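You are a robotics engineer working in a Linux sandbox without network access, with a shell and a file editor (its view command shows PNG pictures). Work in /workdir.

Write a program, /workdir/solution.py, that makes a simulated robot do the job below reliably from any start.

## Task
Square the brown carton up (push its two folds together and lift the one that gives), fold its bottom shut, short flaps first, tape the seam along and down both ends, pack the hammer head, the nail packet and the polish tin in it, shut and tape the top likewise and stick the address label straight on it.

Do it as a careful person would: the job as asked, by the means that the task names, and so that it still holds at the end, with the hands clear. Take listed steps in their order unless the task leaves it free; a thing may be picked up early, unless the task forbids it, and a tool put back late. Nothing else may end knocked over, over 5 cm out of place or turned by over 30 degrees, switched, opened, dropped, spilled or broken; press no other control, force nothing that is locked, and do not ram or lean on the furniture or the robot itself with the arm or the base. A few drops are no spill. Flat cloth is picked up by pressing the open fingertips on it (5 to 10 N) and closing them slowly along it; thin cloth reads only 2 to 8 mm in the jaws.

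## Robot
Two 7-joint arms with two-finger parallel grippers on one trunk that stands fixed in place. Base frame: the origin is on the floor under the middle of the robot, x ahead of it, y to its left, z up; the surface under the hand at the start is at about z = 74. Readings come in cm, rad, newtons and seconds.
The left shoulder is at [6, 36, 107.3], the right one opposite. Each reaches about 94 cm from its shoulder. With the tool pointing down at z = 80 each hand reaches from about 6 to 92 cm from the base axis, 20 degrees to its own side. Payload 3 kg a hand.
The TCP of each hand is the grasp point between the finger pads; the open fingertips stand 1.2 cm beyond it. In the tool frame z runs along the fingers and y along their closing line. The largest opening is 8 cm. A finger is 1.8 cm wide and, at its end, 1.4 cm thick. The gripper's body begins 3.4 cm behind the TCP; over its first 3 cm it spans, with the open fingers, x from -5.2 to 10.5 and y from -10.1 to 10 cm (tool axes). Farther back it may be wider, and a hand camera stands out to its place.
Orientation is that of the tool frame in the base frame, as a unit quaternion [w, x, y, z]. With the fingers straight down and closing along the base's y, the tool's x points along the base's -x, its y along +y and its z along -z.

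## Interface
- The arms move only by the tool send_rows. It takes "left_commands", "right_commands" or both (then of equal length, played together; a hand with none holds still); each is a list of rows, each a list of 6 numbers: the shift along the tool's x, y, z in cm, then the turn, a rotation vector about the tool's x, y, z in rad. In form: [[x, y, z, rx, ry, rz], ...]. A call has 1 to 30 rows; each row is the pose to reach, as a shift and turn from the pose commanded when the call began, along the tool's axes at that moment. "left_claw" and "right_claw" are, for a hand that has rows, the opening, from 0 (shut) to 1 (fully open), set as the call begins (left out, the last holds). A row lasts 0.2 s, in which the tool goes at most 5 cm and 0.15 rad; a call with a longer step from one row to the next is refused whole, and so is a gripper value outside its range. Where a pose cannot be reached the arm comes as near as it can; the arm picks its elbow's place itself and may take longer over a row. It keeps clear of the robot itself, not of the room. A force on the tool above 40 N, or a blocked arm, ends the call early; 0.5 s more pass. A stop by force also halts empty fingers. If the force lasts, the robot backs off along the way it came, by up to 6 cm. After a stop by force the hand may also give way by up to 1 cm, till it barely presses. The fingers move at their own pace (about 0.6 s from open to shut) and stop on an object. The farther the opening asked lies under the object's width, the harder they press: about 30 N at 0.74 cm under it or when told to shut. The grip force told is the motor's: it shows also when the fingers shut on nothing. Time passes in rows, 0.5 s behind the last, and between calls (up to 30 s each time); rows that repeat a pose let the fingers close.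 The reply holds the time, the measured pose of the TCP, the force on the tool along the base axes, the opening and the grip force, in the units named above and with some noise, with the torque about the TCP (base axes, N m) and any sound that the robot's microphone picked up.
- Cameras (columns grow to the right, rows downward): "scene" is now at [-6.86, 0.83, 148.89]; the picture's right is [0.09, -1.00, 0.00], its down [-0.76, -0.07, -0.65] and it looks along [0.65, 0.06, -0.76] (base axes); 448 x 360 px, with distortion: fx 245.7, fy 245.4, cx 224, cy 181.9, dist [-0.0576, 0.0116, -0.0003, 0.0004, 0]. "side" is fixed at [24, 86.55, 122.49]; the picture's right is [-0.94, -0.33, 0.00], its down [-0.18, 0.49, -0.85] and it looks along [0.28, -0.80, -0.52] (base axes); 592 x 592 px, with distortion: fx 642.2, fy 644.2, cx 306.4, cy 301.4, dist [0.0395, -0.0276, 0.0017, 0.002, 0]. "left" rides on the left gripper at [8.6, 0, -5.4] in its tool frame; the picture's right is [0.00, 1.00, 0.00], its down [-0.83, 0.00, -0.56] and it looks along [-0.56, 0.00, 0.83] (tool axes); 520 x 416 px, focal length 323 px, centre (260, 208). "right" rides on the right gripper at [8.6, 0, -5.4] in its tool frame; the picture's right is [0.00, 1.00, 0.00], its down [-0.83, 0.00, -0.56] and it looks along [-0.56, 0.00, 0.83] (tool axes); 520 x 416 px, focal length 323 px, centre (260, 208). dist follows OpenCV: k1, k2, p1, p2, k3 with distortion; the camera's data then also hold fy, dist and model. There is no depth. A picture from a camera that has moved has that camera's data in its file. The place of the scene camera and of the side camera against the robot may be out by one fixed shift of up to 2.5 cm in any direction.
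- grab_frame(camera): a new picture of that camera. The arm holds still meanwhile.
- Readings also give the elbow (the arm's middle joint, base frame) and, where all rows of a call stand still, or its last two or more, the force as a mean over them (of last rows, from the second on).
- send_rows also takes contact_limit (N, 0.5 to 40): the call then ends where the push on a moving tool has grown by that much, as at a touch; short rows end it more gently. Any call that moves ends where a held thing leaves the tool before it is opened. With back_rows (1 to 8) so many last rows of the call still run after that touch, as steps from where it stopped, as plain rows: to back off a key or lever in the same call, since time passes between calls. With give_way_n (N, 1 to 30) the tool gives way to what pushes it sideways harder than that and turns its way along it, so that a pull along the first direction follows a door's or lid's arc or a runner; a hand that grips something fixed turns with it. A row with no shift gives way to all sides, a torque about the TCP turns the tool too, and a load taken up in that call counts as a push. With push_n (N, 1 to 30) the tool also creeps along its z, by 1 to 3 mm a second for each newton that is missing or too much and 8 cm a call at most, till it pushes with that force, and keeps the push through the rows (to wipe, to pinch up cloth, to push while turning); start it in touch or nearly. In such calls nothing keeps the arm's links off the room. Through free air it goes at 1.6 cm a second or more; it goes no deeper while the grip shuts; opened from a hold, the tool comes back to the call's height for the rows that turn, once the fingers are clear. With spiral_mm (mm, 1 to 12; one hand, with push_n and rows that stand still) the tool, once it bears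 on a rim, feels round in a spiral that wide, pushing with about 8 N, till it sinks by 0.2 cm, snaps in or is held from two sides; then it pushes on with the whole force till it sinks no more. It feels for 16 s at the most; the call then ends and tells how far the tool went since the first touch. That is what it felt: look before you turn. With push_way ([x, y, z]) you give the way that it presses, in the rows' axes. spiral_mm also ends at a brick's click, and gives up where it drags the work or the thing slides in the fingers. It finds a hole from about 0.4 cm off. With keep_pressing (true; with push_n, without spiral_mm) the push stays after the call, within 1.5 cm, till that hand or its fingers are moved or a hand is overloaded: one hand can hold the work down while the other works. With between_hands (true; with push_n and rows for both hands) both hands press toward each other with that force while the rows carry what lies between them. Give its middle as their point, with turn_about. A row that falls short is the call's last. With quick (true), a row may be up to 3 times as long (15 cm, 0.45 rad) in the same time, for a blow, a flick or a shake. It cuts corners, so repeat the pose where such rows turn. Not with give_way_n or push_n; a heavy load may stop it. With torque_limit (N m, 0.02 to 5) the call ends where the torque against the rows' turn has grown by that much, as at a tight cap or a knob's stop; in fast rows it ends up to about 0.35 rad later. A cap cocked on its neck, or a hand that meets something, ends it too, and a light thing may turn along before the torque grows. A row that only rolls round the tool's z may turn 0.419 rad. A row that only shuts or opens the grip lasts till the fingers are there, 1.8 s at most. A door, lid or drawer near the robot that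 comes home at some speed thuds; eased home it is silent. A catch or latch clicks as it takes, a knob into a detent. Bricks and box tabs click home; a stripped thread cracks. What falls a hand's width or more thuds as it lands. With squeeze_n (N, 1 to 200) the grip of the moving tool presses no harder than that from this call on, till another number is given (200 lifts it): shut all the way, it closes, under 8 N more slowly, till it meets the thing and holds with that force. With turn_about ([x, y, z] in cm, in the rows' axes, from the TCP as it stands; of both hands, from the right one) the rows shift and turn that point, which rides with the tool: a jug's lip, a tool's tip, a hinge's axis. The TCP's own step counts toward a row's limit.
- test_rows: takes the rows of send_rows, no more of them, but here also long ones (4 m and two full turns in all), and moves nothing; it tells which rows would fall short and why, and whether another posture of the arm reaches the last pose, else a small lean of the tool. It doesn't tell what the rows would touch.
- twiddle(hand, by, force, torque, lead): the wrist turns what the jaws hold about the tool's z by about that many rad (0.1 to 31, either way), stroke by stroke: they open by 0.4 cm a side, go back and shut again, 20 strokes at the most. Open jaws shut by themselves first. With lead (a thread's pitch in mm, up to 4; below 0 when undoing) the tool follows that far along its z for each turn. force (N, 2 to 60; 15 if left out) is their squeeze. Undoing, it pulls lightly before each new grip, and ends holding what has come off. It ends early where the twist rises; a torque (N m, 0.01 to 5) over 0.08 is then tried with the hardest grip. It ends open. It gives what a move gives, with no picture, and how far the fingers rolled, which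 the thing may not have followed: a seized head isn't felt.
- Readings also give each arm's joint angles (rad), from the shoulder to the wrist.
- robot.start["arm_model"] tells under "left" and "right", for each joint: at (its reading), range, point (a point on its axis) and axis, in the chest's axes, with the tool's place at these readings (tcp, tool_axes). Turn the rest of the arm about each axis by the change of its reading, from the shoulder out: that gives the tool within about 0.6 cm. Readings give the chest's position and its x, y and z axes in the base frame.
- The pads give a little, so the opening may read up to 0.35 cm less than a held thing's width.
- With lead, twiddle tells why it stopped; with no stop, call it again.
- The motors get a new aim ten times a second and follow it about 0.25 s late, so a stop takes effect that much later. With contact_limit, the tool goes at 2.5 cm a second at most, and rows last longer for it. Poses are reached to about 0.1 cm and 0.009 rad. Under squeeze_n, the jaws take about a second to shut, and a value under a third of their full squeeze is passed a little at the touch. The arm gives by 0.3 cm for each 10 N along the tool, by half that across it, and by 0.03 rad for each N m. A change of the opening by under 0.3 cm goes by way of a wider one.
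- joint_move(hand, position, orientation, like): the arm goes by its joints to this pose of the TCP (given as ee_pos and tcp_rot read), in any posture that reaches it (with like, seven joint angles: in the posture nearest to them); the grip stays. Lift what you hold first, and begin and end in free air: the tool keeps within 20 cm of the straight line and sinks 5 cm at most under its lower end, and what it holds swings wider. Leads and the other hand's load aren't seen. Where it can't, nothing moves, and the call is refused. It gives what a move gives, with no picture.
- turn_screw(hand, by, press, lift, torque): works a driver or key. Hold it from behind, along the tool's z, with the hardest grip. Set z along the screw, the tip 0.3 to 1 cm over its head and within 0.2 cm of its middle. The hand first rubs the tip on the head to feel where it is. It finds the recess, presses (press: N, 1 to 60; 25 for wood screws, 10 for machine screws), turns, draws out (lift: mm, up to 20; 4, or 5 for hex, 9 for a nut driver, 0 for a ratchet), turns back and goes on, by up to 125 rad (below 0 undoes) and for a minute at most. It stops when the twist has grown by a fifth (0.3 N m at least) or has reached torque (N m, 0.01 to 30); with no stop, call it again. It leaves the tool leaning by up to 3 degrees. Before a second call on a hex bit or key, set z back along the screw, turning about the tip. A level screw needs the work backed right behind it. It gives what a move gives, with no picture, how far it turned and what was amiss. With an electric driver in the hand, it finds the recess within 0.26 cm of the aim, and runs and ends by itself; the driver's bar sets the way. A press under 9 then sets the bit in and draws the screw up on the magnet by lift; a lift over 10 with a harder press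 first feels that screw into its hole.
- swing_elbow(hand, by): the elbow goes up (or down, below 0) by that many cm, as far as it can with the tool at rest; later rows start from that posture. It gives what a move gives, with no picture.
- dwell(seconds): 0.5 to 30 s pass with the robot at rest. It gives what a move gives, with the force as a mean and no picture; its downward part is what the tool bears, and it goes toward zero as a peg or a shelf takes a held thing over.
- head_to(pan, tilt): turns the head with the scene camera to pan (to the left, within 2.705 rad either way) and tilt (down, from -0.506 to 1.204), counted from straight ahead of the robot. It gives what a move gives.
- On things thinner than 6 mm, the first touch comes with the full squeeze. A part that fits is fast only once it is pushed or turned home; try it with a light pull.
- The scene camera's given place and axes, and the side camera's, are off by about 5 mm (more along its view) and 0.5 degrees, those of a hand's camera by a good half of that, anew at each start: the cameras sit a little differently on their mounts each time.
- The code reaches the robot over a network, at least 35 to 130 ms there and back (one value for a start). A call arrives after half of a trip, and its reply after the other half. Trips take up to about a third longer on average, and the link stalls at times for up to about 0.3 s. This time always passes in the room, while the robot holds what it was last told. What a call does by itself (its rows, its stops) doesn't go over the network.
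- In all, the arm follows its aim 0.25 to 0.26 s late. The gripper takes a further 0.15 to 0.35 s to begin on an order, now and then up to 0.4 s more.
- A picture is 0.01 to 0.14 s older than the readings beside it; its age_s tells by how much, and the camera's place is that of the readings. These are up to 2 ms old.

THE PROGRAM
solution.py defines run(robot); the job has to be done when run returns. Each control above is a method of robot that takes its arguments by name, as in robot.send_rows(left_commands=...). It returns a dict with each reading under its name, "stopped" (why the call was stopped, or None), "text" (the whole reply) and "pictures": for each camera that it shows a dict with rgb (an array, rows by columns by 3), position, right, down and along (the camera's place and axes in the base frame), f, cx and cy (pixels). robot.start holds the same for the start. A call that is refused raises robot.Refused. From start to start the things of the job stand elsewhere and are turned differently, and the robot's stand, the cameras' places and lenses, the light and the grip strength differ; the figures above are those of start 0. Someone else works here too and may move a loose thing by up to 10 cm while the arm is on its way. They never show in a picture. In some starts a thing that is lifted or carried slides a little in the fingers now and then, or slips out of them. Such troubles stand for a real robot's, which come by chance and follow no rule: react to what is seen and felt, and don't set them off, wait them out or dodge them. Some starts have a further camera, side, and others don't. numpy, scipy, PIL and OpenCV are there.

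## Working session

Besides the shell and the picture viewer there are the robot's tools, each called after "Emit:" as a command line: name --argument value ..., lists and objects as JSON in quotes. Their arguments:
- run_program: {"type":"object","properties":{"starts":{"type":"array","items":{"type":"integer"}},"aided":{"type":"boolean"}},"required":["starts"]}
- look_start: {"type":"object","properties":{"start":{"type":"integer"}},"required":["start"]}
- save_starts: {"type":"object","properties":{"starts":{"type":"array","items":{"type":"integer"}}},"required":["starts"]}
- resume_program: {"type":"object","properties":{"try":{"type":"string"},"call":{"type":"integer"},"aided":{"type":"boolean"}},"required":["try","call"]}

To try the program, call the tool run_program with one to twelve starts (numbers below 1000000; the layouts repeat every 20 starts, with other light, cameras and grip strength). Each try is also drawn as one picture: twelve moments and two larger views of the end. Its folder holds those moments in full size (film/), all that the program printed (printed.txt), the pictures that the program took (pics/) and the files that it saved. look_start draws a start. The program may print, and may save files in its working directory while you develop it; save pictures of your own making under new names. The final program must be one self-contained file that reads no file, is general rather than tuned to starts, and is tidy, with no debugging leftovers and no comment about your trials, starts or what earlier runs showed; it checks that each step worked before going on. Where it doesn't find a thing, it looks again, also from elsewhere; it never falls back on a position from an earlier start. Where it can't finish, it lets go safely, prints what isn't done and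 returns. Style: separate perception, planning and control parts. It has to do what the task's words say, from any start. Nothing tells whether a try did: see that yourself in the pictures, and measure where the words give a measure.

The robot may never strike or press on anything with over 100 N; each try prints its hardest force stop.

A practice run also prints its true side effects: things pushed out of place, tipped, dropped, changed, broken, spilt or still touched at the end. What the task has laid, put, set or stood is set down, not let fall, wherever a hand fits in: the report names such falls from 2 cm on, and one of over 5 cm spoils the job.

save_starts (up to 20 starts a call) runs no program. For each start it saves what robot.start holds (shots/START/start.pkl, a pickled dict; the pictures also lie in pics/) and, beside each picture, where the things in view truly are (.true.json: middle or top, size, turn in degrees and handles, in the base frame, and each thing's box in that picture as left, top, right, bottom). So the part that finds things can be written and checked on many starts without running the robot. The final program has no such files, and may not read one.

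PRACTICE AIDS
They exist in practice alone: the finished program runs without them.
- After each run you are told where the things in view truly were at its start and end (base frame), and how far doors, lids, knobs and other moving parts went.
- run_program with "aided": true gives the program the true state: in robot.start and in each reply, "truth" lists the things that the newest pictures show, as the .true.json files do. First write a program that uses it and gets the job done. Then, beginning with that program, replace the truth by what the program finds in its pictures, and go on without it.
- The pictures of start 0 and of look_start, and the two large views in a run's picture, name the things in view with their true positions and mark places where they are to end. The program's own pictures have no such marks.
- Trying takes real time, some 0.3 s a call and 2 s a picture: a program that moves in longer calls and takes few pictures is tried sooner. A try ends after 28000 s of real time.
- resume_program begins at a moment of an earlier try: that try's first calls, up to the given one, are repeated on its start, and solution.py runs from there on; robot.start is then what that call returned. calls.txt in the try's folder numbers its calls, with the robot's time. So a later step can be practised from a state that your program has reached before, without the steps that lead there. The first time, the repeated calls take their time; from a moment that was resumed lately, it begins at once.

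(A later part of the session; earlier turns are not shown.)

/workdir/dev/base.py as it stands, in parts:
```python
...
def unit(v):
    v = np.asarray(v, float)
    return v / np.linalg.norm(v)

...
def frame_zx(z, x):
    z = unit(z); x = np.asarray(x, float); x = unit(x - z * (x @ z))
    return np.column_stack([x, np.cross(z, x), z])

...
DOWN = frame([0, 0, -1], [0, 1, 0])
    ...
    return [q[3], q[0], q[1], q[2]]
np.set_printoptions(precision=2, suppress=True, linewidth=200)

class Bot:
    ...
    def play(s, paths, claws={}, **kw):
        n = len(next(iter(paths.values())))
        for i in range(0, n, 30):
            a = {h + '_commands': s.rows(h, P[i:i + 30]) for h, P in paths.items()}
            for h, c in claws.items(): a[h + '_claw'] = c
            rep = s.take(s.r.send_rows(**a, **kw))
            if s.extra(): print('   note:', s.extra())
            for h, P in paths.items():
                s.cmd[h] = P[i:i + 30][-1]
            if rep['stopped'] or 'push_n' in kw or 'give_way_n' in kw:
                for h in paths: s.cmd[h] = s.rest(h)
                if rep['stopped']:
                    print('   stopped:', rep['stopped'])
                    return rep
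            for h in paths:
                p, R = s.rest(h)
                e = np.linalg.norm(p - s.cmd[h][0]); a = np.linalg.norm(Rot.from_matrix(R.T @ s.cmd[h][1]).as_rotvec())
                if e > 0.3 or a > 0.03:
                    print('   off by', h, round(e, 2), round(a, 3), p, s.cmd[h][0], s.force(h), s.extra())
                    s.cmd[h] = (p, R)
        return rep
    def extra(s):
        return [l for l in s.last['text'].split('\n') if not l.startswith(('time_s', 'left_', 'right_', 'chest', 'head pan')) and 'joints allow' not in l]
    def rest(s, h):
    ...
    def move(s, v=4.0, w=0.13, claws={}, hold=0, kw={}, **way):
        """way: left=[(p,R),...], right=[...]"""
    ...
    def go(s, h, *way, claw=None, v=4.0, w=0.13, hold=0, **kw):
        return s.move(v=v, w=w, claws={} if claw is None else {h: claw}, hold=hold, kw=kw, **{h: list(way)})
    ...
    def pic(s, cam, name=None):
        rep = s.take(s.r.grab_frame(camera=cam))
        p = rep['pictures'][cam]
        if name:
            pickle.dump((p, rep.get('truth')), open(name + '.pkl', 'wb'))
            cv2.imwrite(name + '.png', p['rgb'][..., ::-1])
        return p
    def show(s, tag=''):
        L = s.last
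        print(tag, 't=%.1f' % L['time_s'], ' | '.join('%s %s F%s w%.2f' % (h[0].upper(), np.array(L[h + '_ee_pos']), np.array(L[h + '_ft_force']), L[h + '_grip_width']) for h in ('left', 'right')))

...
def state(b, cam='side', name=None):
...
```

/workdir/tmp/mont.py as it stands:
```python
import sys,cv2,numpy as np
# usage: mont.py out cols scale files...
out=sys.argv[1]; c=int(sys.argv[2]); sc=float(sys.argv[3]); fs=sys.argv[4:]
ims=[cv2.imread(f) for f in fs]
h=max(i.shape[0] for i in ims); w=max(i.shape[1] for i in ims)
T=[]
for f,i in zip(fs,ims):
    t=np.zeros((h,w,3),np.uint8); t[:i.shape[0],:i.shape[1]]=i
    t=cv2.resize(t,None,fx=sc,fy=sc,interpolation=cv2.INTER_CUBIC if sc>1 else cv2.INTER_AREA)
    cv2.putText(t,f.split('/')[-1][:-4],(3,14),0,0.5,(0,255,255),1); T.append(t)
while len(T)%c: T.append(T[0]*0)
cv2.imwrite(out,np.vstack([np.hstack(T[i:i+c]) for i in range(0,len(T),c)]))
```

View /workdir/tmp/m.png

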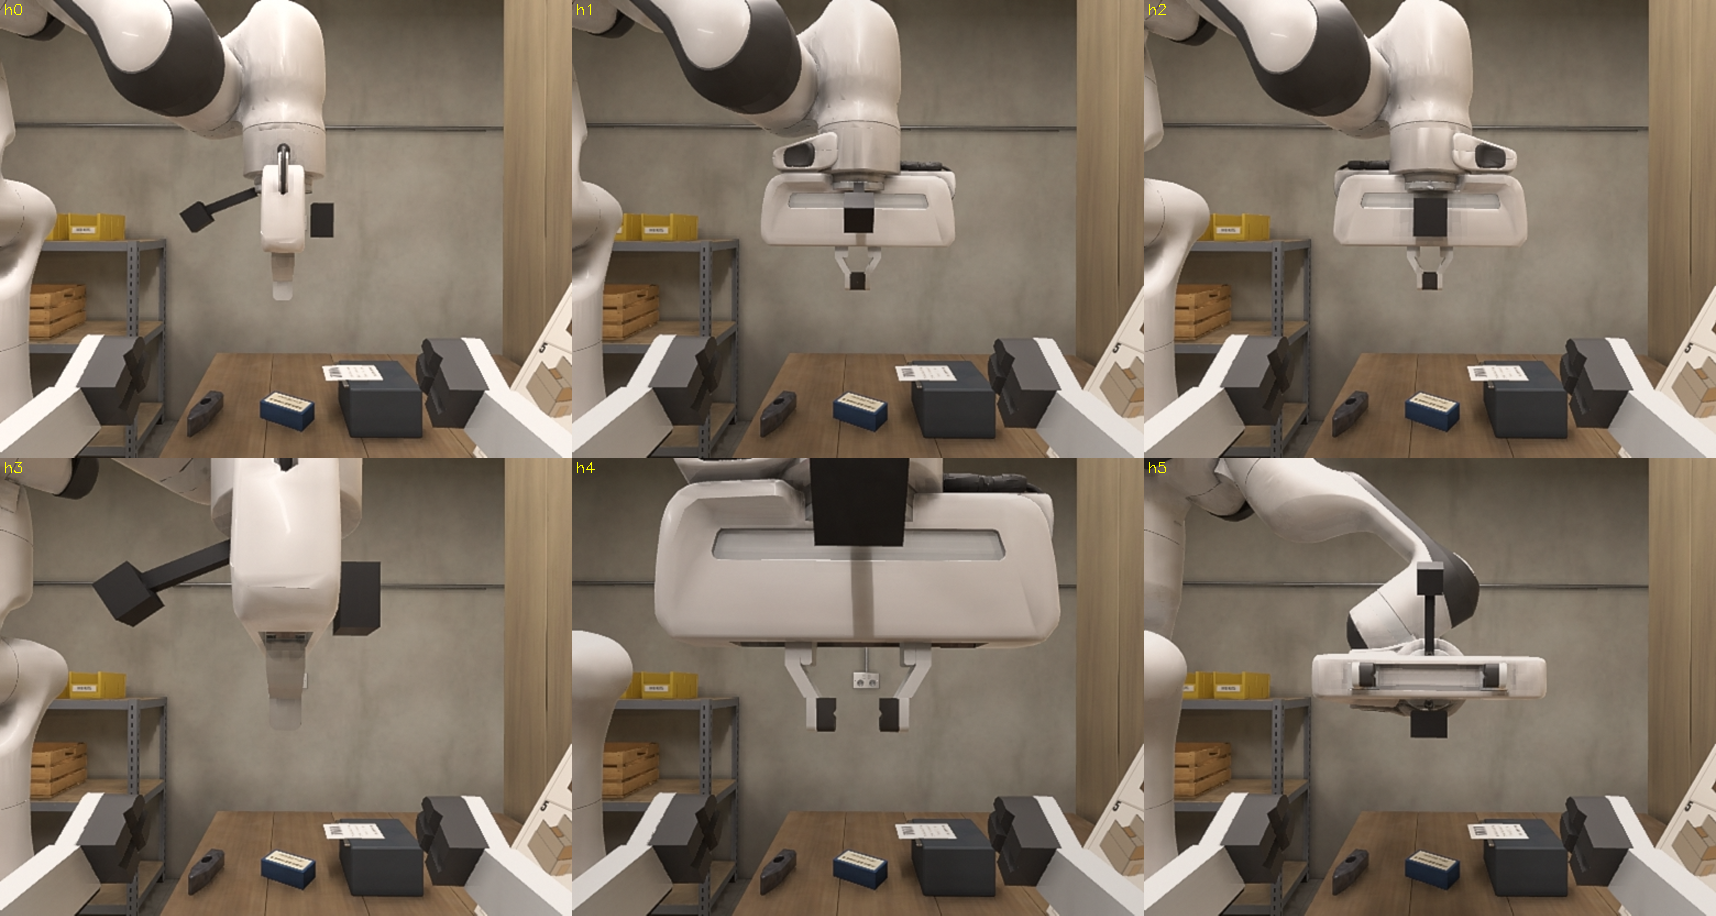

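View /workdir/tmp/m2.png

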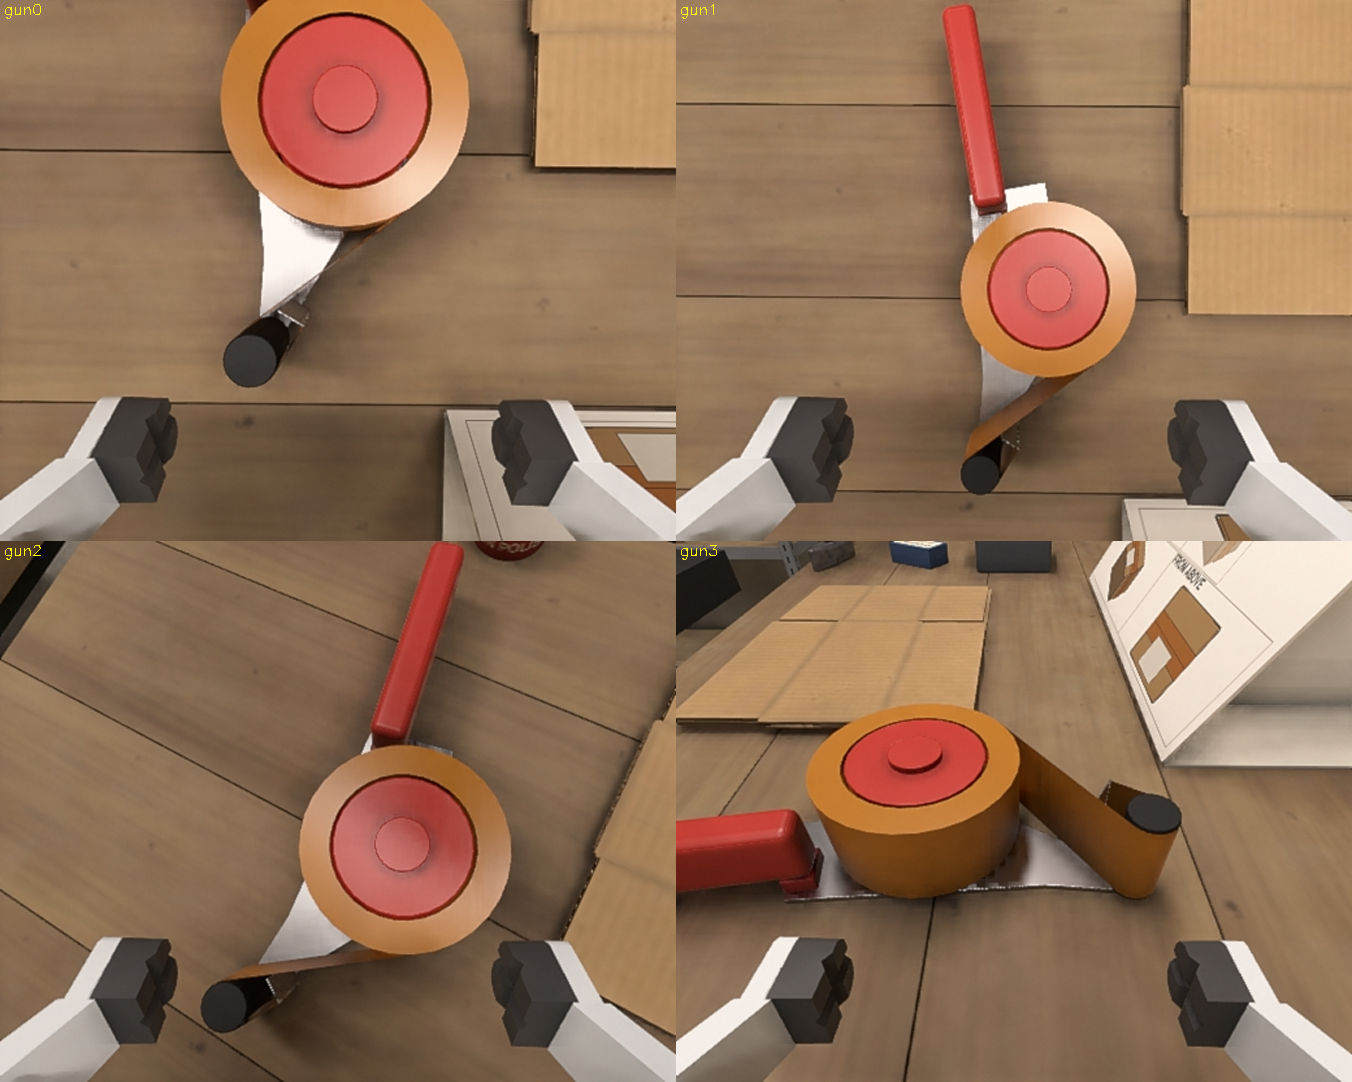

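```bash
cd /workdir; cat >> dev/base.py <<'E'

def project(pic, P):
    P = np.asarray(P, float) - pic['position']
    z = P @ pic['along']; x = P @ pic['right'] / z; y = P @ pic['down'] / z
    if 'dist' in pic:
        k1, k2, p1, p2, k3 = pic['dist']; r2 = x * x + y * y; g = 1 + r2 * (k1 + r2 * (k2 + r2 * k3))
        x, y = x * g + 2 * p1 * x * y + p2 * (r2 + 2 * x * x), y * g + p1 * (r2 + 2 * y * y) + 2 * p2 * x * y
    return np.stack([pic['cx'] + pic['f'] * x, pic['cy'] + pic.get('fy', pic['f']) * y], -1)

def rectify(pic, o, u, v, ur, vr, res, grid=True):
    U, V = np.meshgrid(np.arange(ur[0], ur[1], 1 / res), np.arange(vr[1], vr[0], -1 / res))
    q = project(pic, np.asarray(o, float) + U[..., None] * u + V[..., None] * v).astype(np.float32) - 0.5
    im = cv2.remap(pic['rgb'], q[..., 0], q[..., 1], cv2.INTER_CUBIC)[..., ::-1].copy()
    if grid:
        for a in range(int(ur[0]), int(ur[1]) + 1):
            for c in range(int(vr[0]), int(vr[1]) + 1):
                x, y = int(round((a - ur[0]) * res)), int(round((vr[1] - c) * res))
                cv2.circle(im, (x, y), 2 if a % 5 == 0 and c % 5 == 0 else 1, (0, 255, 0) if a % 5 == 0 and c % 5 == 0 else (255, 255, 0), -1)
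                if a % 5 == 0 and c % 5 == 0: cv2.putText(im, '%d,%d' % (a, c), (x + 2, y - 3), 0, 0.35, (0, 255, 0), 1)
    return im
E
cat > tmp/r1.py <<'E'
import sys; sys.path.insert(0,'/workdir/dev')
from base import *
L=lambda n: pickle.load(open('/workdir/runs/004_start9/%s.pkl'%n,'rb'))[0]
a=np.radians(10); u=np.array([np.cos(a),np.sin(a),0]); v=np.array([-np.sin(a),np.cos(a),0])
i1=rectify(L('gun1'),[57.4,-16.6,79.4],u,v,(-17,17),(-8,8),30)
i2=rectify(L('gun0'),[57.4,-16.6,79.4],u,v,(9,17),(-6,2),60)
i3=rectify(L('h0'),[50,22,100],np.array([-1.,0,0]),np.array([0,0,1.]),(-8,12),(-2,22),20)
i4=rectify(L('h1'),[50,22,100],np.array([-1.,0,0]),np.array([0,0,1.]),(-13,13),(-2,22),20)
W=1020
pad=lambda i:np.pad(i,((0,0),(0,1420-i.shape[1]),(0,0)))
cv2.imwrite('/workdir/tmp/m.png',np.vstack([pad(i1),pad(np.hstack([i2,i3,i4]))]))
E
python3 tmp/r1.py
```

```text
(no output)
```

View /workdir/tmp/m.png

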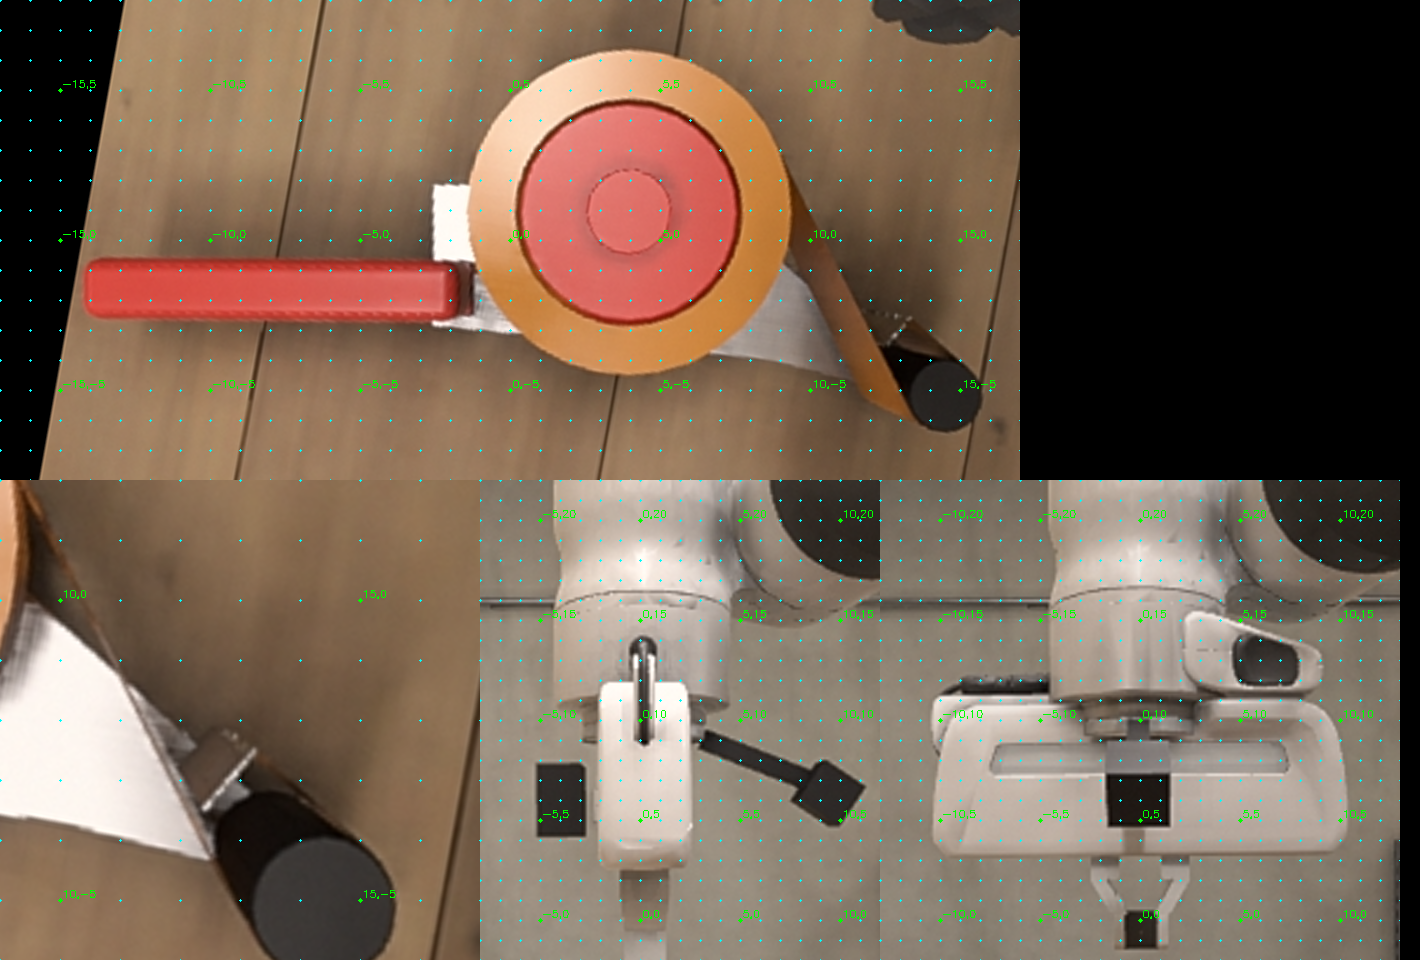

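```bash
cd /workdir
cat > dev/e3.py <<'E'
def lean(a, deg, cam_up=True):
    """fingers point down and toward horizontal direction a; closing across it"""
    a = unit(a); t = np.radians(deg)
    z = a * np.sin(t) + np.array([0, 0, -np.cos(t)])
    x = a * np.cos(t) + np.array([0, 0, np.sin(t)])
    return frame_zx(z, x if cam_up else -x)
def tip(p, R, off=(0, 0, 1.2)):
    return np.asarray(p, float) - R @ np.asarray(off, float), R
def run(robot):
    b = Bot(robot)
    RL = lean([0, -1, 0], 25, False); RR = lean([0, 1, 0], 0, False)
    b.move(left=[tip([51, 31.5, 85], RL)], right=[tip([51, -7.5, 85], RR)], claws=dict(left=0.5, right=0.5))
    b.show()
    b.move(left=[tip([51, 31.0, 74.55], RL)], right=[tip([51, -7, 74.2], RR)], v=2)
    b.show()
    b.go('left', tip([51, 29.9, 74.55], RL)); b.show()
    state(b, name='s0')
    b.go('right', tip([51, -4.5, 74.2], RR), v=0.15, contact_limit=5); b.show()
    state(b, name='s1')
    p0 = b.cmd['right'][0].copy()
    def arc(a0, a1):
        return [(p0 + [0, 14 * (np.cos(np.radians(2)) - np.cos(a)), 14 * (np.sin(a) - np.sin(np.radians(2)))], RR) for a in np.radians(np.arange(a0, a1 + 0.1, 2.0))]
    a = 2
    for a1 in (10, 20, 40, 60, 76):
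        b.go('right', *arc(a + 2, a1), hold=4); b.show(a1); a = a1
        state(b, name='a%d' % a1)
    b.go('right', *arc(40, 74)[::-1], hold=4); b.show()
    state(b, name='back')
    b.go('right', (b.cmd['right'][0] + [0, -5, 3], RR))
    state(b, name='rel')
    robot.dwell(seconds=10)
    state(b, name='rel2')
E
cat dev/base.py dev/e3.py > solution.py
```

```text
(no output)
```

Emit:
run_program --starts '[9]' --aided true

```text
start 9: the program ran to its end; ended at 42 s after 22 calls; force stops 1, the hardest at 40 N; side effects: order nails is still touched; picture: runs/005_start9/film.png
truly, at the start (base frame, cm): brown carton middle [51.0, 19.0, 74.2], turned -90.0 degrees; hammer head middle [37.1, 41.7, 75.5], turned -105.0 degrees; brown carton inside top [47.0, 19.0, 81.3], turned -90.0 degrees; nail packet middle [50.7, 42.7, 75.4], turned 149.0 degrees; polish tin middle [36.3, -18.7, 75.6], turned 102.0 degrees; address label middle [61.3, 43.0, 81.5], turned -90.0 degrees; brown carton back wall middle [51.0, 5.0, 75.1], turned to 178.0 degrees (shut 90.0, open 0.0); brown carton back top flap middle [59.1, 5.0, 75.1], turned to 0.0 degrees (shut 90.0, open 0.0); brown carton back bottom flap middle [42.9, 5.0, 75.1], turned to 0.0 degrees (shut 90.0, open 0.0); brown carton right bottom flap middle [43.3, 2.0, 74.4], turned to -0.0 degrees (shut 90.0, open 0.0); red tape gun middle [57.4, -16.6, 76.9], turned 10.0 degrees; label feeder middle [65.1, 43.0, 77.7], turned -90.0 degrees; brown carton front top flap middle [59.1, 19.0, 74.2], turned to 0.0 degrees (shut 90.0, open 0.0); brown carton front bottom flap middle [42.9, 19.0, 74.2], turned to 0.0 degrees (shut 90.0, open 0.0); brown carton left wall middle [51.0,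 22.0, 74.8], turned to 2.0 degrees (shut 90.0, open 0.0); brown carton left top flap middle [58.7, 22.0, 74.8], turned to 0.0 degrees (shut 90.0, open 0.0)
truly, at the end (base frame, cm): brown carton middle [51.0, 20.4, 74.2], turned -90.0 degrees; hammer head middle [37.1, 41.7, 75.5], turned -105.0 degrees; brown carton inside top [47.1, 20.4, 81.3], turned -90.0 degrees; nail packet middle [50.8, 41.8, 75.4], turned 149.0 degrees; polish tin middle [36.3, -18.7, 75.6], turned 102.0 degrees; address label middle [61.3, 43.0, 81.5], turned -90.0 degrees; brown carton left wall middle [51.0, 23.4, 74.8], turned to 2.0 degrees (shut 90.0, open 0.0); brown carton left top flap middle [58.8, 23.4, 74.8], turned to 0.0 degrees (shut 90.0, open 0.0); brown carton left bottom flap middle [43.3, 23.5, 74.8], turned to 0.0 degrees (shut 90.0, open 0.0); brown carton front top flap middle [59.2, 20.4, 74.2], turned to 0.0 degrees (shut 90.0, open 0.0); brown carton front bottom flap middle [42.9, 20.4, 74.2], turned to 0.0 degrees (shut 90.0, open 0.0); brown carton right wall middle [51.0, 3.4, 74.4], turned to 2.0 degrees (shut 90.0, open 0.0); red tape gun middle [57.4, -16.6, 76.9], turned 10.0 degrees; brown carton back wall middle [51.0, 6.4, 75.1], turned to 178.0 degrees (shut 90.0, open 0.0); brown carton right top flap middle [58.7, 3.4, 74.4], turned to -0.0 degrees (shut 90.0, open 0.0); brown carton right bottom flap middle [43.3, 3.4, 74.4], turned to -0.0 degrees (shut 90.0, open 0.0)
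truly, parts that move: brown carton back wall turns from 90 (shut) to 0 (open) degrees: 178 at the start, 178 to 178 on the way, 178 at the end; brown carton back top flap turns from 90 (shut) to 0 (open) degrees: 0 at the start, 0 to 0 on the way, 0 at the end; brown carton back bottom flap turns from 90 (shut) to 0 (open) degrees: 0 at the start, 0 to 0 on the way, 0 at the end; brown carton right bottom flap turns from 90 (shut) to 0 (open) degrees: -0 at the start, -0 to -0 on the way, -0 at the end; brown carton front top flap turns from 90 (shut) to 0 (open) degrees: 0 at the start, 0 to 0 on the way, 0 at the end; brown carton front bottom flap turns from 90 (shut) to 0 (open) degrees: 0 at the start, 0 to 0 on the way, 0 at the end; brown carton left wall turns from 90 (shut) to 0 (open) degrees: 2 at the start, 2 to 2 on the way, 2 at the end; brown carton left top flap turns from 90 (shut) to 0 (open) degrees: 0 at the start, 0 to 0 on the way, 0 at the end
2 10. ] w4.00 | R [51.   -6.98 76.04] F[0.8 0.5 0. ] w3.99
[s0] Bb=0 Bt=0 Bw=178 Fb=0 Ft=0 Lb=0 Lt=0 Rb=-0 lw=2 | carton [51.0, 19.0, 74.2] y-90.0 t0 | inside [47.0, 19.0, 81.3] y-90.0 tNone
   note: ['stops so far: 1, the hardest at 40 N']
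 t=10.3 L [51.13 30.59 76.06] F[ 1.   2.4 11.4] w4.00 | R [50.98 -4.45 75.52] F[ 1.1  0.2 -0.2] w3.99
[s1] Bb=0 Bt=0 Bw=178 Fb=0 Ft=0 Lb=0 Lt=0 Rb=-0 lw=2 | carton [51.0, 20.4, 74.2] y-90.0 t0 | inside [47.1, 20.4, 81.3] y-90.0 tNone
   note: ['stops so far: 1, the hardest at 40 N']
10 t=12.5 L [51.13 30.59 76.06] F[-0.6  3.2 11.2] w4.00 | R [50.98 -4.33 77.37] F[-0.4  0.5 -0.9] w3.99
[a10] Bb=0 Bt=0 Bw=178 Fb=0 Ft=0 Lb=0 Lt=0 Rb=-0 lw=2 | carton [51.0, 20.4, 74.2] y-90.0 t0 | inside [47.1, 20.4, 81.3] y-90.0 tNone
   note: ['stops so far: 1, the hardest at 40 N']
20 t=15.0 L [51.13 30.59 76.06] F[ 1.   2.6 10. ] w4.00 | R [51.13 -3.61 79.78] F[-1.5 -0.1 -0.1] w3.99
[a20] Bb=0 Bt=0 Bw=178 Fb=0 Ft=0 Lb=0 Lt=0 Rb=-0 lw=2 | carton [51.0, 20.4, 74.2] y-90.0 t0 | inside [47.1, 20.4, 81.3] y-90.0 tNone
   note: ['stops so far: 1, the hardest at 40 N']
40 t=18.4 L [51.13 30.59 76.06] F[ 0.3  3.3 10.7] w4.00 | R [51.   -1.33 83.96] F[ 0.6 -0.2  0.6] w3.99
[a40] Bb=0 Bt=0 Bw=178 Fb=0 Ft=0 Lb=0 Lt=0 Rb=-0 lw=2 | carton [51.0, 20.4, 74.2] y-90.0 t0 | inside [47.1, 20.4, 81.3] y-90.0 tNone
   note: ['stops so far: 1, the hardest at 40 N']
60 t=21.9 L [51.13 30.59 76.06] F[ 0.7  1.7 10.4] w4.00 | R [50.97  2.48 87.08] F[-0.3  0.5  0.1] w3.99
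[a60] Bb=0 Bt=0 Bw=178 Fb=0 Ft=0 Lb=0 Lt=0 Rb=-0 lw=2 | carton [51.0, 20.4, 74.2] y-90.0 t0 | inside [47.1, 20.4, 81.3] y-90.0 tNone
   note: ['stops so far: 1, the hardest at 40 N']
76 t=25.0 L [51.13 30.59 76.06] F[ 0.8  1.5 10.6] w4.00 | R [50.99  6.11 88.53] F[ 0.4 -0.1  0.8] w3.99
[a76] Bb=0 Bt=0 Bw=178 Fb=0 Ft=0 Lb=0 Lt=0 Rb=-0 lw=2 | carton [51.0, 20.4, 74.2] y-90.0 t0 | inside [47.1, 20.4, 81.3] y-90.0 tNone
   note: ['stops so far: 1, the hardest at 40 N']
 t=30.1 L [51.13 30.59 76.06] F[ 0.3  2.4 10.2] w4.00 | R [51.03 -1.28 83.96] F[0.1 0.  0.7] w3.99
[back] Bb=0 Bt=0 Bw=178 Fb=0 Ft=0 Lb=0 Lt=0 Rb=-0 lw=2 | carton [51.0, 20.4, 74.2] y-90.0 t0 | inside [47.1, 20.4, 81.3] y-90.0 tNone
   note: ['stops so far: 1, the hardest at 40 N']
[rel] Bt=0 Bw=178 Fb=0 Ft=0 Lb=0 Lt=0 Rb=-0 lw=2 | carton [51.0, 20.4, 74.2] y-90.0 t0 | inside [47.1, 20.4, 81.3] y-90.0 tNone
[rel2] Bt=0 Bw=178 Fb=0 Ft=0 Lb=0 Lt=0 Rb=-0 lw=2 | carton [51.0, 20.4, 74.2] y-90.0 t0 | inside [47.1, 20.4, 81.3] y-90.0 tNone
```

```bash
cd /workdir; python3 - <<'E'
s=open('/workdir/dev/base.py').read()
s=s.replace("'chest', 'head pan'))","'chest', 'head pan', 'stops so far'))")
s+='''
def lean(a, deg, cam_up=True):
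    """fingers point down and toward horizontal direction a; closing across it"""
    a = unit(a); t = np.radians(deg)
    z = a * np.sin(t) + np.array([0, 0, -np.cos(t)])
    x = a * np.cos(t) + np.array([0, 0, np.sin(t)])
    return frame_zx(z, x if cam_up else -x)
def tip(p, R, off=(0, 0, 1.2)):
    return np.asarray(p, float) - R @ np.asarray(off, float), R
A = lambda *v: np.array(v, float)
'''
s=s.replace("np.set_printoptions(precision=2","np.set_printoptions(precision=1")
open('/workdir/dev/base.py','w').write(s)
E
cat > dev/e3.py <<'E'
def run(robot):
    b = Bot(robot)
    o = A(5, 5, 0)
    RL = lean([0, -1, 0], 0, True); RR = lean([0, 1, 0], 0, True)
    b.move(left=[tip(o + [51, 31.5, 85], RL)], right=[tip(o + [51, -7.5, 85], RR)], claws=dict(left=0.5, right=0.5))
    b.move(left=[tip(o + [51, 31.0, 74.2], RL), tip(o + [51, 30.1, 74.2], RL)], right=[tip(o + [51, -7, 74.2], RR)], v=2)
    b.go('right', tip(o + [51, -4.5, 74.2], RR), v=0.15, contact_limit=5); b.show()
    state(b, name='s1')
    p0 = b.cmd['right'][0].copy()
    def arc(a0, a1):
        return [(p0 + [0, 14 * (np.cos(np.radians(2)) - np.cos(a)), 14 * (np.sin(a) - np.sin(np.radians(2)))], RR) for a in np.radians(np.arange(a0, a1 + 0.1, 2.0))]
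    a = 2
    for a1 in (10, 20, 30):
        b.go('right', *arc(a + 2, a1), hold=4); b.show(a1); a = a1
        state(b, name='a%d' % a1)
    b.go('left', *[tip(o + [51, 29.2, 74.2 + 1.8 * np.sin(np.radians(t))], lean([0, -1, 0], t), (0.9, 0, 1.2)) for t in range(5, 46, 5)]); b.show()
    for a1 in (50, 76):
        b.go('right', *arc(a + 2, a1), hold=4); b.show(a1); a = a1
        state(b, name='a%d' % a1)
    b.go('right', *arc(40, 74)[::-1], hold=4); b.show()
    state(b, name='back')
    b.go('right', (b.cmd['right'][0] + [0, -5, 3], RR))
    state(b, name='rel')
    robot.dwell(seconds=10)
    state(b, name='rel2')
E
cat dev/base.py dev/e3.py > solution.py
```

```text
(no output)
```

Emit:
run_program --starts '[5]' --aided true

```text
start 5: the program ran to its end; ended at 44 s after 21 calls; force stops 0; side effects: order label feed is still touched; picture: runs/006_start5/film.png
truly, at the start (base frame, cm): brown carton middle [56.0, 24.0, 74.2], turned -90.0 degrees; hammer head middle [73.4, 35.5, 75.5], turned -160.0 degrees; brown carton inside top [52.0, 24.0, 81.3], turned -90.0 degrees; nail packet middle [56.1, 49.8, 75.4], turned 142.0 degrees; polish tin middle [55.4, -30.3, 75.6], turned -51.0 degrees; address label middle [66.3, 48.0, 81.5], turned -90.0 degrees; brown carton left bottom flap middle [48.2, 27.0, 74.8], turned to 0.0 degrees (shut 90.0, open 0.0); brown carton back bottom flap middle [47.9, 10.0, 75.1], turned to 0.0 degrees (shut 90.0, open 0.0); brown carton front bottom flap middle [47.9, 24.0, 74.2], turned to 0.0 degrees (shut 90.0, open 0.0); brown carton left wall middle [56.0, 27.0, 74.8], turned to 2.0 degrees (shut 90.0, open 0.0); brown carton back wall middle [56.0, 10.0, 75.1], turned to 178.0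 degrees (shut 90.0, open 0.0); label feeder middle [70.1, 48.0, 77.7], turned -90.0 degrees; brown carton left top flap middle [63.7, 27.0, 74.8], turned to 0.0 degrees (shut 90.0, open 0.0); brown carton back top flap middle [64.1, 10.0, 75.1], turned to 0.0 degrees (shut 90.0, open 0.0); brown carton front top flap middle [64.1, 24.0, 74.2], turned to 0.0 degrees (shut 90.0, open 0.0); red tape gun middle [62.4, -11.6, 76.9], turned 10.0 degrees
truly, at the end (base frame, cm): brown carton middle [56.0, 24.2, 74.2], turned -90.0 degrees; hammer head middle [73.4, 35.5, 75.5], turned -160.0 degrees; brown carton inside top [52.0, 24.2, 81.3], turned -90.0 degrees; nail packet middle [56.1, 49.8, 75.4], turned 142.0 degrees; polish tin middle [55.4, -30.3, 75.6], turned -51.0 degrees; address label middle [66.3, 48.1, 81.5], turned -90.0 degrees; brown carton left wall middle [56.0, 27.2, 74.8], turned to 2.0 degrees (shut 90.0, open 0.0); brown carton left top flap middle [63.7, 27.2, 74.8], turned to 0.0 degrees (shut 90.0, open 0.0); brown carton left bottom flap middle [48.2, 27.2, 74.8], turned to 0.0 degrees (shut 90.0, open 0.0); brown carton front top flap middle [64.1, 24.2, 74.2], turned to 0.0 degrees (shut 90.0, open 0.0); brown carton front bottom flap middle [47.8, 24.2, 74.2], turned to 0.0 degrees (shut 90.0, open 0.0); red tape gun middle [62.4, -11.6, 76.9], turned 10.0 degrees; brown carton back wall middle [55.9, 10.2, 75.1], turned to 178.0 degrees (shut 90.0, open 0.0); brown carton right bottom flap middle [48.2, 7.2, 74.4], turned to -0.0 degrees (shut 90.0, open 0.0); brown carton back bottom flap middle [47.8, 10.2, 75.1], turned to 0.0 degrees (shut 90.0, open 0.0); brown carton back top flap middle [64.1, 10.2, 75.1], turned to 0.0 degrees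 (shut 90.0, open 0.0)
truly, parts that move: brown carton left bottom flap turns from 90 (shut) to 0 (open) degrees: 0 at the start, 0 to 0 on the way, 0 at the end; brown carton back bottom flap turns from 90 (shut) to 0 (open) degrees: 0 at the start, 0 to 0 on the way, 0 at the end; brown carton front bottom flap turns from 90 (shut) to 0 (open) degrees: 0 at the start, 0 to 0 on the way, 0 at the end; brown carton left wall turns from 90 (shut) to 0 (open) degrees: 2 at the start, 2 to 2 on the way, 2 at the end; brown carton back wall turns from 90 (shut) to 0 (open) degrees: 178 at the start, 178 to 178 on the way, 178 at the end; brown carton left top flap turns from 90 (shut) to 0 (open) degrees: 0 at the start, 0 to 0 on the way, 0 at the end; brown carton back top flap turns from 90 (shut) to 0 (open) degrees: 0 at the start, 0 to 0 on the way, 0 at the end; brown carton front top flap turns from 90 (shut) to 0 (open) degrees: 0 at the start, 0 to 0 on the way, 0 at the end
   note: ["stopped in row 13 (right hand): the force on the tool changed by as much as was asked; the commanded pose now lies on the row's line, as far along as the tool got"]
   stopped: stopped in row 13 (right hand): the force on the tool changed by as much as was asked; the commanded pose now lies on the row's line, as far along as the tool got
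 t=8.7 L [56.1 35.2 75.5] F[ 1.2  0.7 -0.9] w3.98 | R [56.  -0.6 75.4] F[ 0.5 -0.4  0.4] w3.99
[s1] Bb=0 Bt=0 Bw=178 Fb=0 Ft=0 Lb=0 Lt=0 lw=2 | carton [56.0, 24.3, 74.2] y-90.0 t0 | inside [52.0, 24.3, 81.4] y-90.0 tNone
10 t=11.1 L [56.1 35.2 75.5] F[ 0.2 -0.9  0.4] w3.98 | R [56.  -0.4 77.3] F[ 0.5 -0.5 -1.5] w3.99
[a10] Bb=0 Bt=0 Bw=178 Fb=0 Ft=0 Lb=0 Lt=0 lw=2 | carton [56.0, 24.3, 74.2] y-90.0 t0 | inside [52.0, 24.3, 81.3] y-90.0 tNone
20 t=13.8 L [56.1 35.2 75.5] F[-0.1 -1.1  0.7] w3.98 | R [55.9  0.2 79.7] F[-0.3  0.2  0.3] w3.99
[a20] Bb=0 Bt=0 Bw=178 Fb=0 Ft=0 Lb=0 Lt=0 lw=2 | carton [56.0, 24.3, 74.2] y-90.0 t0 | inside [52.0, 24.3, 81.3] y-90.0 tNone
30 t=16.4 L [56.1 35.2 75.5] F[0.5 0.5 0.1] w3.98 | R [56.   1.3 81.9] F[0.8 0.1 0.2] w3.99
[a30] Bb=0 Bt=0 Bw=178 Fb=0 Ft=0 Lb=0 Lt=0 lw=2 | carton [56.0, 24.3, 74.2] y-90.0 t0 | inside [52.0, 24.3, 81.3] y-90.0 tNone
   off by left 0.5 0.058 [56.2 35.5 76.1] [56.  35.7 75.7] [ -3.4 -10.6  10. ] []
 t=19.0 L [56.1 35.3 76.3] F[ -3.4 -10.6  10. ] w3.98 | R [56.   1.3 81.9] F[0.5 0.2 1.3] w3.99
50 t=22.5 L [56.1 35.3 76.2] F[-3.4 -9.3 10.4] w3.98 | R [55.9  4.4 85.7] F[-0.5  0.3  0.2] w3.99
[a50] Bb=0 Bt=0 Bw=178 Fb=0 Ft=0 Lb=0 Lt=0 lw=2 | carton [56.0, 24.2, 74.2] y-90.0 t0 | inside [52.0, 24.2, 81.3] y-90.0 tNone
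76 t=26.7 L [56.1 35.3 76.2] F[-3.4 -8.9 11.1] w3.98 | R [56.   9.9 88.5] F[0.5 0.3 0.1] w3.99
[a76] Bb=0 Bt=0 Bw=178 Fb=0 Ft=0 Lb=0 Lt=0 Rb=-0 lw=2 | carton [56.0, 24.2, 74.2] y-90.0 t0 | inside [52.0, 24.2, 81.3] y-90.0 tNone
 t=31.9 L [56.1 35.3 76.2] F[-4.  -9.2 10.4] w3.98 | R [55.9  2.6 83.9] F[-0.2 -0.6 -0.1] w3.99
[back] Bb=0 Bt=0 Bw=178 Fb=0 Ft=0 Lb=0 Lt=0 Rb=-0 lw=2 | carton [56.0, 24.2, 74.2] y-90.0 t0 | inside [52.0, 24.2, 81.3] y-90.0 tNone
[rel] Bb=0 Bt=0 Bw=178 Fb=0 Ft=0 Lb=0 Lt=0 Rb=-0 lw=2 | carton [56.0, 24.2, 74.2] y-90.0 t0 | inside [52.0, 24.2, 81.3] y-90.0 tNone
[rel2] Bb=0 Bt=0 Bw=178 Fb=0 Ft=0 Lb=0 Lt=0 Rb=-0 lw=2 | carton [56.0, 24.2, 74.2] y-90.0 t0 | inside [52.0, 24.2, 81.3] y-90.0 tNone
```

```bash
cd /workdir; sed -i "s/                    print('   stopped:', rep\['stopped'\])/                    pass/; s/print('   note:', s.extra())/print('   note:', [e[:110] for e in s.extra()])/" dev/base.py
cat > dev/e3.py <<'E'
def run(robot):
    b = Bot(robot)
    RL = lean([0, -1, 0], 0, True); RR = lean([0, 1, 0], 0, True)
    b.move(left=[([45, 45, 100], RL)], right=[tip([56, 17, 80], DOWN)], claws=dict(left=0.5, right=1))
    b.go('right', tip([56, 17, 75.6], DOWN))
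    b.go('right', tip([56, 17, 74.0], DOWN), v=0.15, contact_limit=4); b.show()
    p = b.cmd['right'][0] - [0, 0, 0.15]
    b.go('right', (p, DOWN), hold=3); b.show()
    b.go('right', (p + [-6, -2, 0], DOWN), (p + [-6, -2, 5], DOWN), v=1)
    th = state(b, name='s0')
    o = A(*th['brown carton']['centre'][:2], 0) - [51, 19, 0]
    b.move(left=[tip(o + [51, 31.5, 85], RL)], right=[tip(o + [51, -7.5, 85], RR)], claws=dict(left=0.5, right=0.5))
    b.move(left=[tip(o + [51, 31.0, 74.2], RL), tip(o + [51, 30.1, 74.2], RL)], right=[tip(o + [51, -7, 74.2], RR)], v=2)
    b.go('right', tip(o + [51, -4.5, 74.2], RR), v=0.15, contact_limit=5); b.show()
    p0 = b.cmd['right'][0] + [0, 0.3, 0]
    b.go('right', (p0, RR), hold=3); b.show()
    def arc(a0, a1):
        return [(p0 + [0, 14 * (np.cos(np.radians(2)) - np.cos(a)), 14 * (np.sin(a) - np.sin(np.radians(2)))], RR) for a in np.radians(np.arange(a0, a1 + 0.1, 2.0))]
    a = 2
    for a1 in (10, 20, 30):
        b.go('right', *arc(a + 2, a1), hold=4); b.show(a1); a = a1
        state(b, name='a%d' % a1)
    b.go('left', *[tip(o + [51, 29.2, 74.2 + 1.8 * np.sin(np.radians(t))], lean([0, -1, 0], t), (0.9, 0, 1.2)) for t in range(5, 46, 5)]); b.show()
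    for a1 in (50, 76):
        b.go('right', *arc(a + 2, a1), hold=4); b.show(a1); a = a1
        state(b, name='a%d' % a1)
    b.go('right', *arc(40, 74)[::-1], hold=4); b.show()
    state(b, name='back')
    b.go('right', (b.cmd['right'][0] + [0, -5, 3], RR))
    state(b, name='rel')
    robot.dwell(seconds=10)
    state(b, name='rel2')
E
cat dev/base.py dev/e3.py > solution.py
```

```text
(no output)
```

Emit:
run_program --starts '[5]' --aided true

```text
start 5: the program ran to its end; ended at 54 s after 27 calls; force stops 1, the hardest at 40 N; side effects: order carton left is still touched; picture: runs/007_start5/film.png
truly, at the start (base frame, cm): brown carton middle [56.0, 24.0, 74.2], turned -90.0 degrees; hammer head middle [73.4, 35.5, 75.5], turned -160.0 degrees; brown carton inside top [52.0, 24.0, 81.3], turned -90.0 degrees; nail packet middle [56.1, 49.8, 75.4], turned 142.0 degrees; polish tin middle [55.4, -30.3, 75.6], turned -51.0 degrees; address label middle [66.3, 48.0, 81.5], turned -90.0 degrees; brown carton left bottom flap middle [48.2, 27.0, 74.8], turned to 0.0 degrees (shut 90.0, open 0.0); brown carton back bottom flap middle [47.9, 10.0, 75.1], turned to 0.0 degrees (shut 90.0, open 0.0); brown carton front bottom flap middle [47.9, 24.0, 74.2], turned to 0.0 degrees (shut 90.0, open 0.0); brown carton left wall middle [56.0, 27.0, 74.8], turned to 2.0 degrees (shut 90.0, open 0.0); brown carton back wall middle [56.0, 10.0, 75.1], turned to 178.0 degrees (shut 90.0, open 0.0); label feeder middle [70.1, 48.0, 77.7], turned -90.0 degrees; brown carton left top flap middle [63.7, 27.0, 74.8], turned to 0.0 degrees (shut 90.0, open 0.0); brown carton back top flap middle [64.1, 10.0, 75.1], turned to 0.0 degrees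 (shut 90.0, open 0.0); brown carton front top flap middle [64.1, 24.0, 74.2], turned to 0.0 degrees (shut 90.0, open 0.0); red tape gun middle [62.4, -11.6, 76.9], turned 10.0 degrees
truly, at the end (base frame, cm): brown carton middle [50.9, 22.9, 74.7], turned -92.0 degrees; hammer head middle [73.4, 35.5, 75.5], turned -160.0 degrees; brown carton inside top [47.0, 22.6, 81.8], turned -92.0 degrees; nail packet middle [56.1, 49.8, 75.4], turned 142.0 degrees; polish tin middle [55.4, -30.3, 75.6], turned -51.0 degrees; address label middle [66.3, 48.0, 81.5], turned -90.0 degrees; brown carton left wall middle [51.0, 26.7, 78.7], turned to 30.0 degrees (shut 90.0, open 0.0); brown carton left bottom flap middle [43.3, 26.9, 78.7], turned to 0.0 degrees (shut 90.0, open 0.0); brown carton left top flap middle [58.8, 26.5, 78.7], turned to 0.0 degrees (shut 90.0, open 0.0); brown carton front bottom flap middle [42.8, 23.1, 74.7], turned to 0.0 degrees (shut 90.0, open 0.0); brown carton right wall middle [50.5, 6.5, 77.4], turned to 30.0 degrees (shut 90.0, open 0.0); brown carton front top flap middle [59.1, 22.6, 74.7], turned to 0.2 degrees (shut 90.0, open 0.0); brown carton back wall middle [50.6, 10.4, 81.5], turned to 150.0 degrees (shut 90.0, open 0.0); brown carton right bottom flap middle [42.8, 6.8, 77.4], turned to -0.0 degrees (shut 90.0, open 0.0); brown carton back top flap middle [58.8, 10.2, 81.5], turned to 0.0 degrees (shut 90.0, open 0.0); brown carton back bottom flap middle [42.5, 10.6, 81.5], turned to 0.0 degrees (shut 90.0, open 0.0)
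truly, parts that move: brown carton left bottom flap turns from 90 (shut) to 0 (open) degrees: 0 at the start, 0 to 0 on the way, 0 at the end; brown carton back bottom flap turns from 90 (shut) to 0 (open) degrees: 0 at the start, 0 to 0 on the way, 0 at the end; brown carton front bottom flap turns from 90 (shut) to 0 (open) degrees: 0 at the start, 0 to 0 on the way, 0 at the end; brown carton left wall turns from 90 (shut) to 0 (open) degrees: 2 at the start, 2 to 80.1 on the way, 30 at the end; brown carton back wall turns from 90 (shut) to 0 (open) degrees: 178 at the start, 99.9 to 178 on the way, 150 at the end; brown carton left top flap turns from 90 (shut) to 0 (open) degrees: 0 at the start, 0 to 0 on the way, 0 at the end; brown carton back top flap turns from 90 (shut) to 0 (open) degrees: 0 at the start, 0 to 0 on the way, 0 at the end; brown carton front top flap turns from 90 (shut) to 0 (open) degrees: 0 at the start, 0 to 0.2 on the way, 0.2 at the end
.2] y-92.0 t0 | inside [47.1, 22.4, 81.3] y-92.0 tNone
   note: ['stopped in row 11 (right hand): the force on the tool changed by as much as was asked; the commanded pose now ']
 t=18.6 L [50.9 33.4 75.4] F[-0.3  1.4  0.3] w3.98 | R [51.2 -2.5 75.4] F[ 0.6 -1.1  0.2] w4.01
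 t=20.1 L [50.9 33.5 75.4] F[-2.   3.7  0.5] w4.02 | R [51.3 -2.5 75.4] F[ 1.4 -4.3  0.9] w4.02
10 t=22.3 L [50.9 33.5 75.4] F[-1.2  4.3 -0.1] w4.02 | R [51.2 -2.4 77.4] F[ 0.9 -4.4 -0.7] w4.02
[a10] Bb=0 Bt=0 Bw=178 Fb=0 Ft=0 Lb=0 Lt=0 lw=2 | carton [51.0, 22.5, 74.8] y-92.0 t3 | inside [47.1, 23.1, 81.9] y-92.0 tNone
   off by right 0.35 0.008 [51.2 -1.8 79.6] [51.2 -1.4 79.7] [ 1.  -9.6  0.9] []
20 t=24.9 L [50.8 33.6 75.4] F[-2.3  8.7  0. ] w4.00 | R [51.3 -1.9 79.6] F[ 1.  -9.6  0.9] w4.02
[a20] Bb=0 Bt=0 Bw=178 Fb=0 Ft=0 Lb=0 Lt=0 lw=2 | carton [51.0, 22.8, 75.4] y-92.0 t7 | inside [47.1, 23.8, 82.5] y-92.0 tNone
   off by right 0.39 0.011 [51.4 -0.7 81.9] [51.2 -0.4 81.9] [  3.2 -21.5   3.7] []
30 t=27.6 L [50.8 34.  75.3] F[-3.2 19.6 -0.3] w4.05 | R [51.4 -1.1 82. ] F[  3.2 -21.5   3.7] w4.05
[a30] Bb=0 Bt=0 Bw=178 Fb=0 Ft=0 Lb=0 Lt=0 lw=2 | carton [51.0, 23.3, 76.1] y-91.0 t11 | inside [47.1, 24.8, 83.2] y-91.0 tNone
   off by left 0.52 0.018 [51.  34.4 75.6] [51.1 33.9 75.7] [-4.1 20.3 -4.8] []
 t=30.3 L [51.  34.8 75.7] F[-4.1 20.3 -4.8] w4.05 | R [51.4 -1.  82. ] F[  3.4 -21.4   2.8] w4.05
   note: ['stopped in row 8 (right hand): the force on the tool passed its limit at 40 N (the readings are from after the']
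50 t=32.4 L [51.  34.5 75.7] F[-0.1  3.1 -1.5] w4.03 | R [51.1  1.5 84.7] F[ 0.5 -4.  -0.3] w4.00
[a50] Bb=0 Bt=0 Bw=134 Fb=0 Ft=0 Lb=0 Lt=0 lw=46 | carton [51.0, 23.0, 74.9] y-92.0 t3 | inside [47.0, 22.7, 82.0] y-92.0 tNone
76 t=36.7 L [50.9 34.4 75.7] F[ 0.   2.1 -0.7] w4.03 | R [51.2  8.3 88.5] F[-0.1 -1.2  0. ] w3.98
[a76] Bb=0 Bt=0 Bw=100 Fb=0 Ft=0 Lb=0 Lt=0 Rb=-0 lw=80 rw=80 | carton [50.9, 22.9, 74.8] y-92.0 t3 | inside [46.9, 22.6, 82.0] y-92.0 tNone
 t=41.9 L [50.9 34.4 75.7] F[-0.7  1.  -1.6] w4.02 | R [51.1  1.  83.8] F[ 0.7 -1.   0.5] w3.98
[back] Bb=0 Bt=0 Bw=137 Fb=0 Ft=0 Lb=0 Lt=0 Rb=-0 lw=43 rw=43 | carton [51.0, 22.9, 74.7] y-92.0 t3 | inside [47.0, 22.6, 81.9] y-92.0 tNone
[rel] Bb=0 Bt=0 Bw=150 Fb=0 Ft=0 Lb=0 Lt=0 Rb=-0 lw=30 rw=30 | carton [51.0, 22.9, 74.7] y-92.0 t3 | inside [47.0, 22.6, 81.8] y-92.0 tNone
[rel2] Bb=0 Bt=0 Bw=150 Fb=0 Ft=0 Lb=0 Lt=0 Rb=-0 lw=30 rw=30 | carton [51.0, 22.9, 74.7] y-92.0 t3 | inside [47.0, 22.6, 81.8] y-92.0 tNone
```

```bash
cd /workdir; tail -12 runs/007_start5/calls.txt | tr '\n' ';'; cd runs/007_start5;  python3 ../../tmp/mont.py ../../tmp/m.png 3 0.8 a30.png a76.png rel2.png
```

```text
16 27.8 s grab_frame;17 30.3 s send_rows;18 32.4 s send_rows;19 32.6 s grab_frame;20 36.7 s send_rows;21 36.8 s grab_frame;22 41.9 s send_rows;23 42.1 s grab_frame;24 43.2 s send_rows;25 43.4 s grab_frame;26 54.1 s dwell;27 54.2 s grab_frame;
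```

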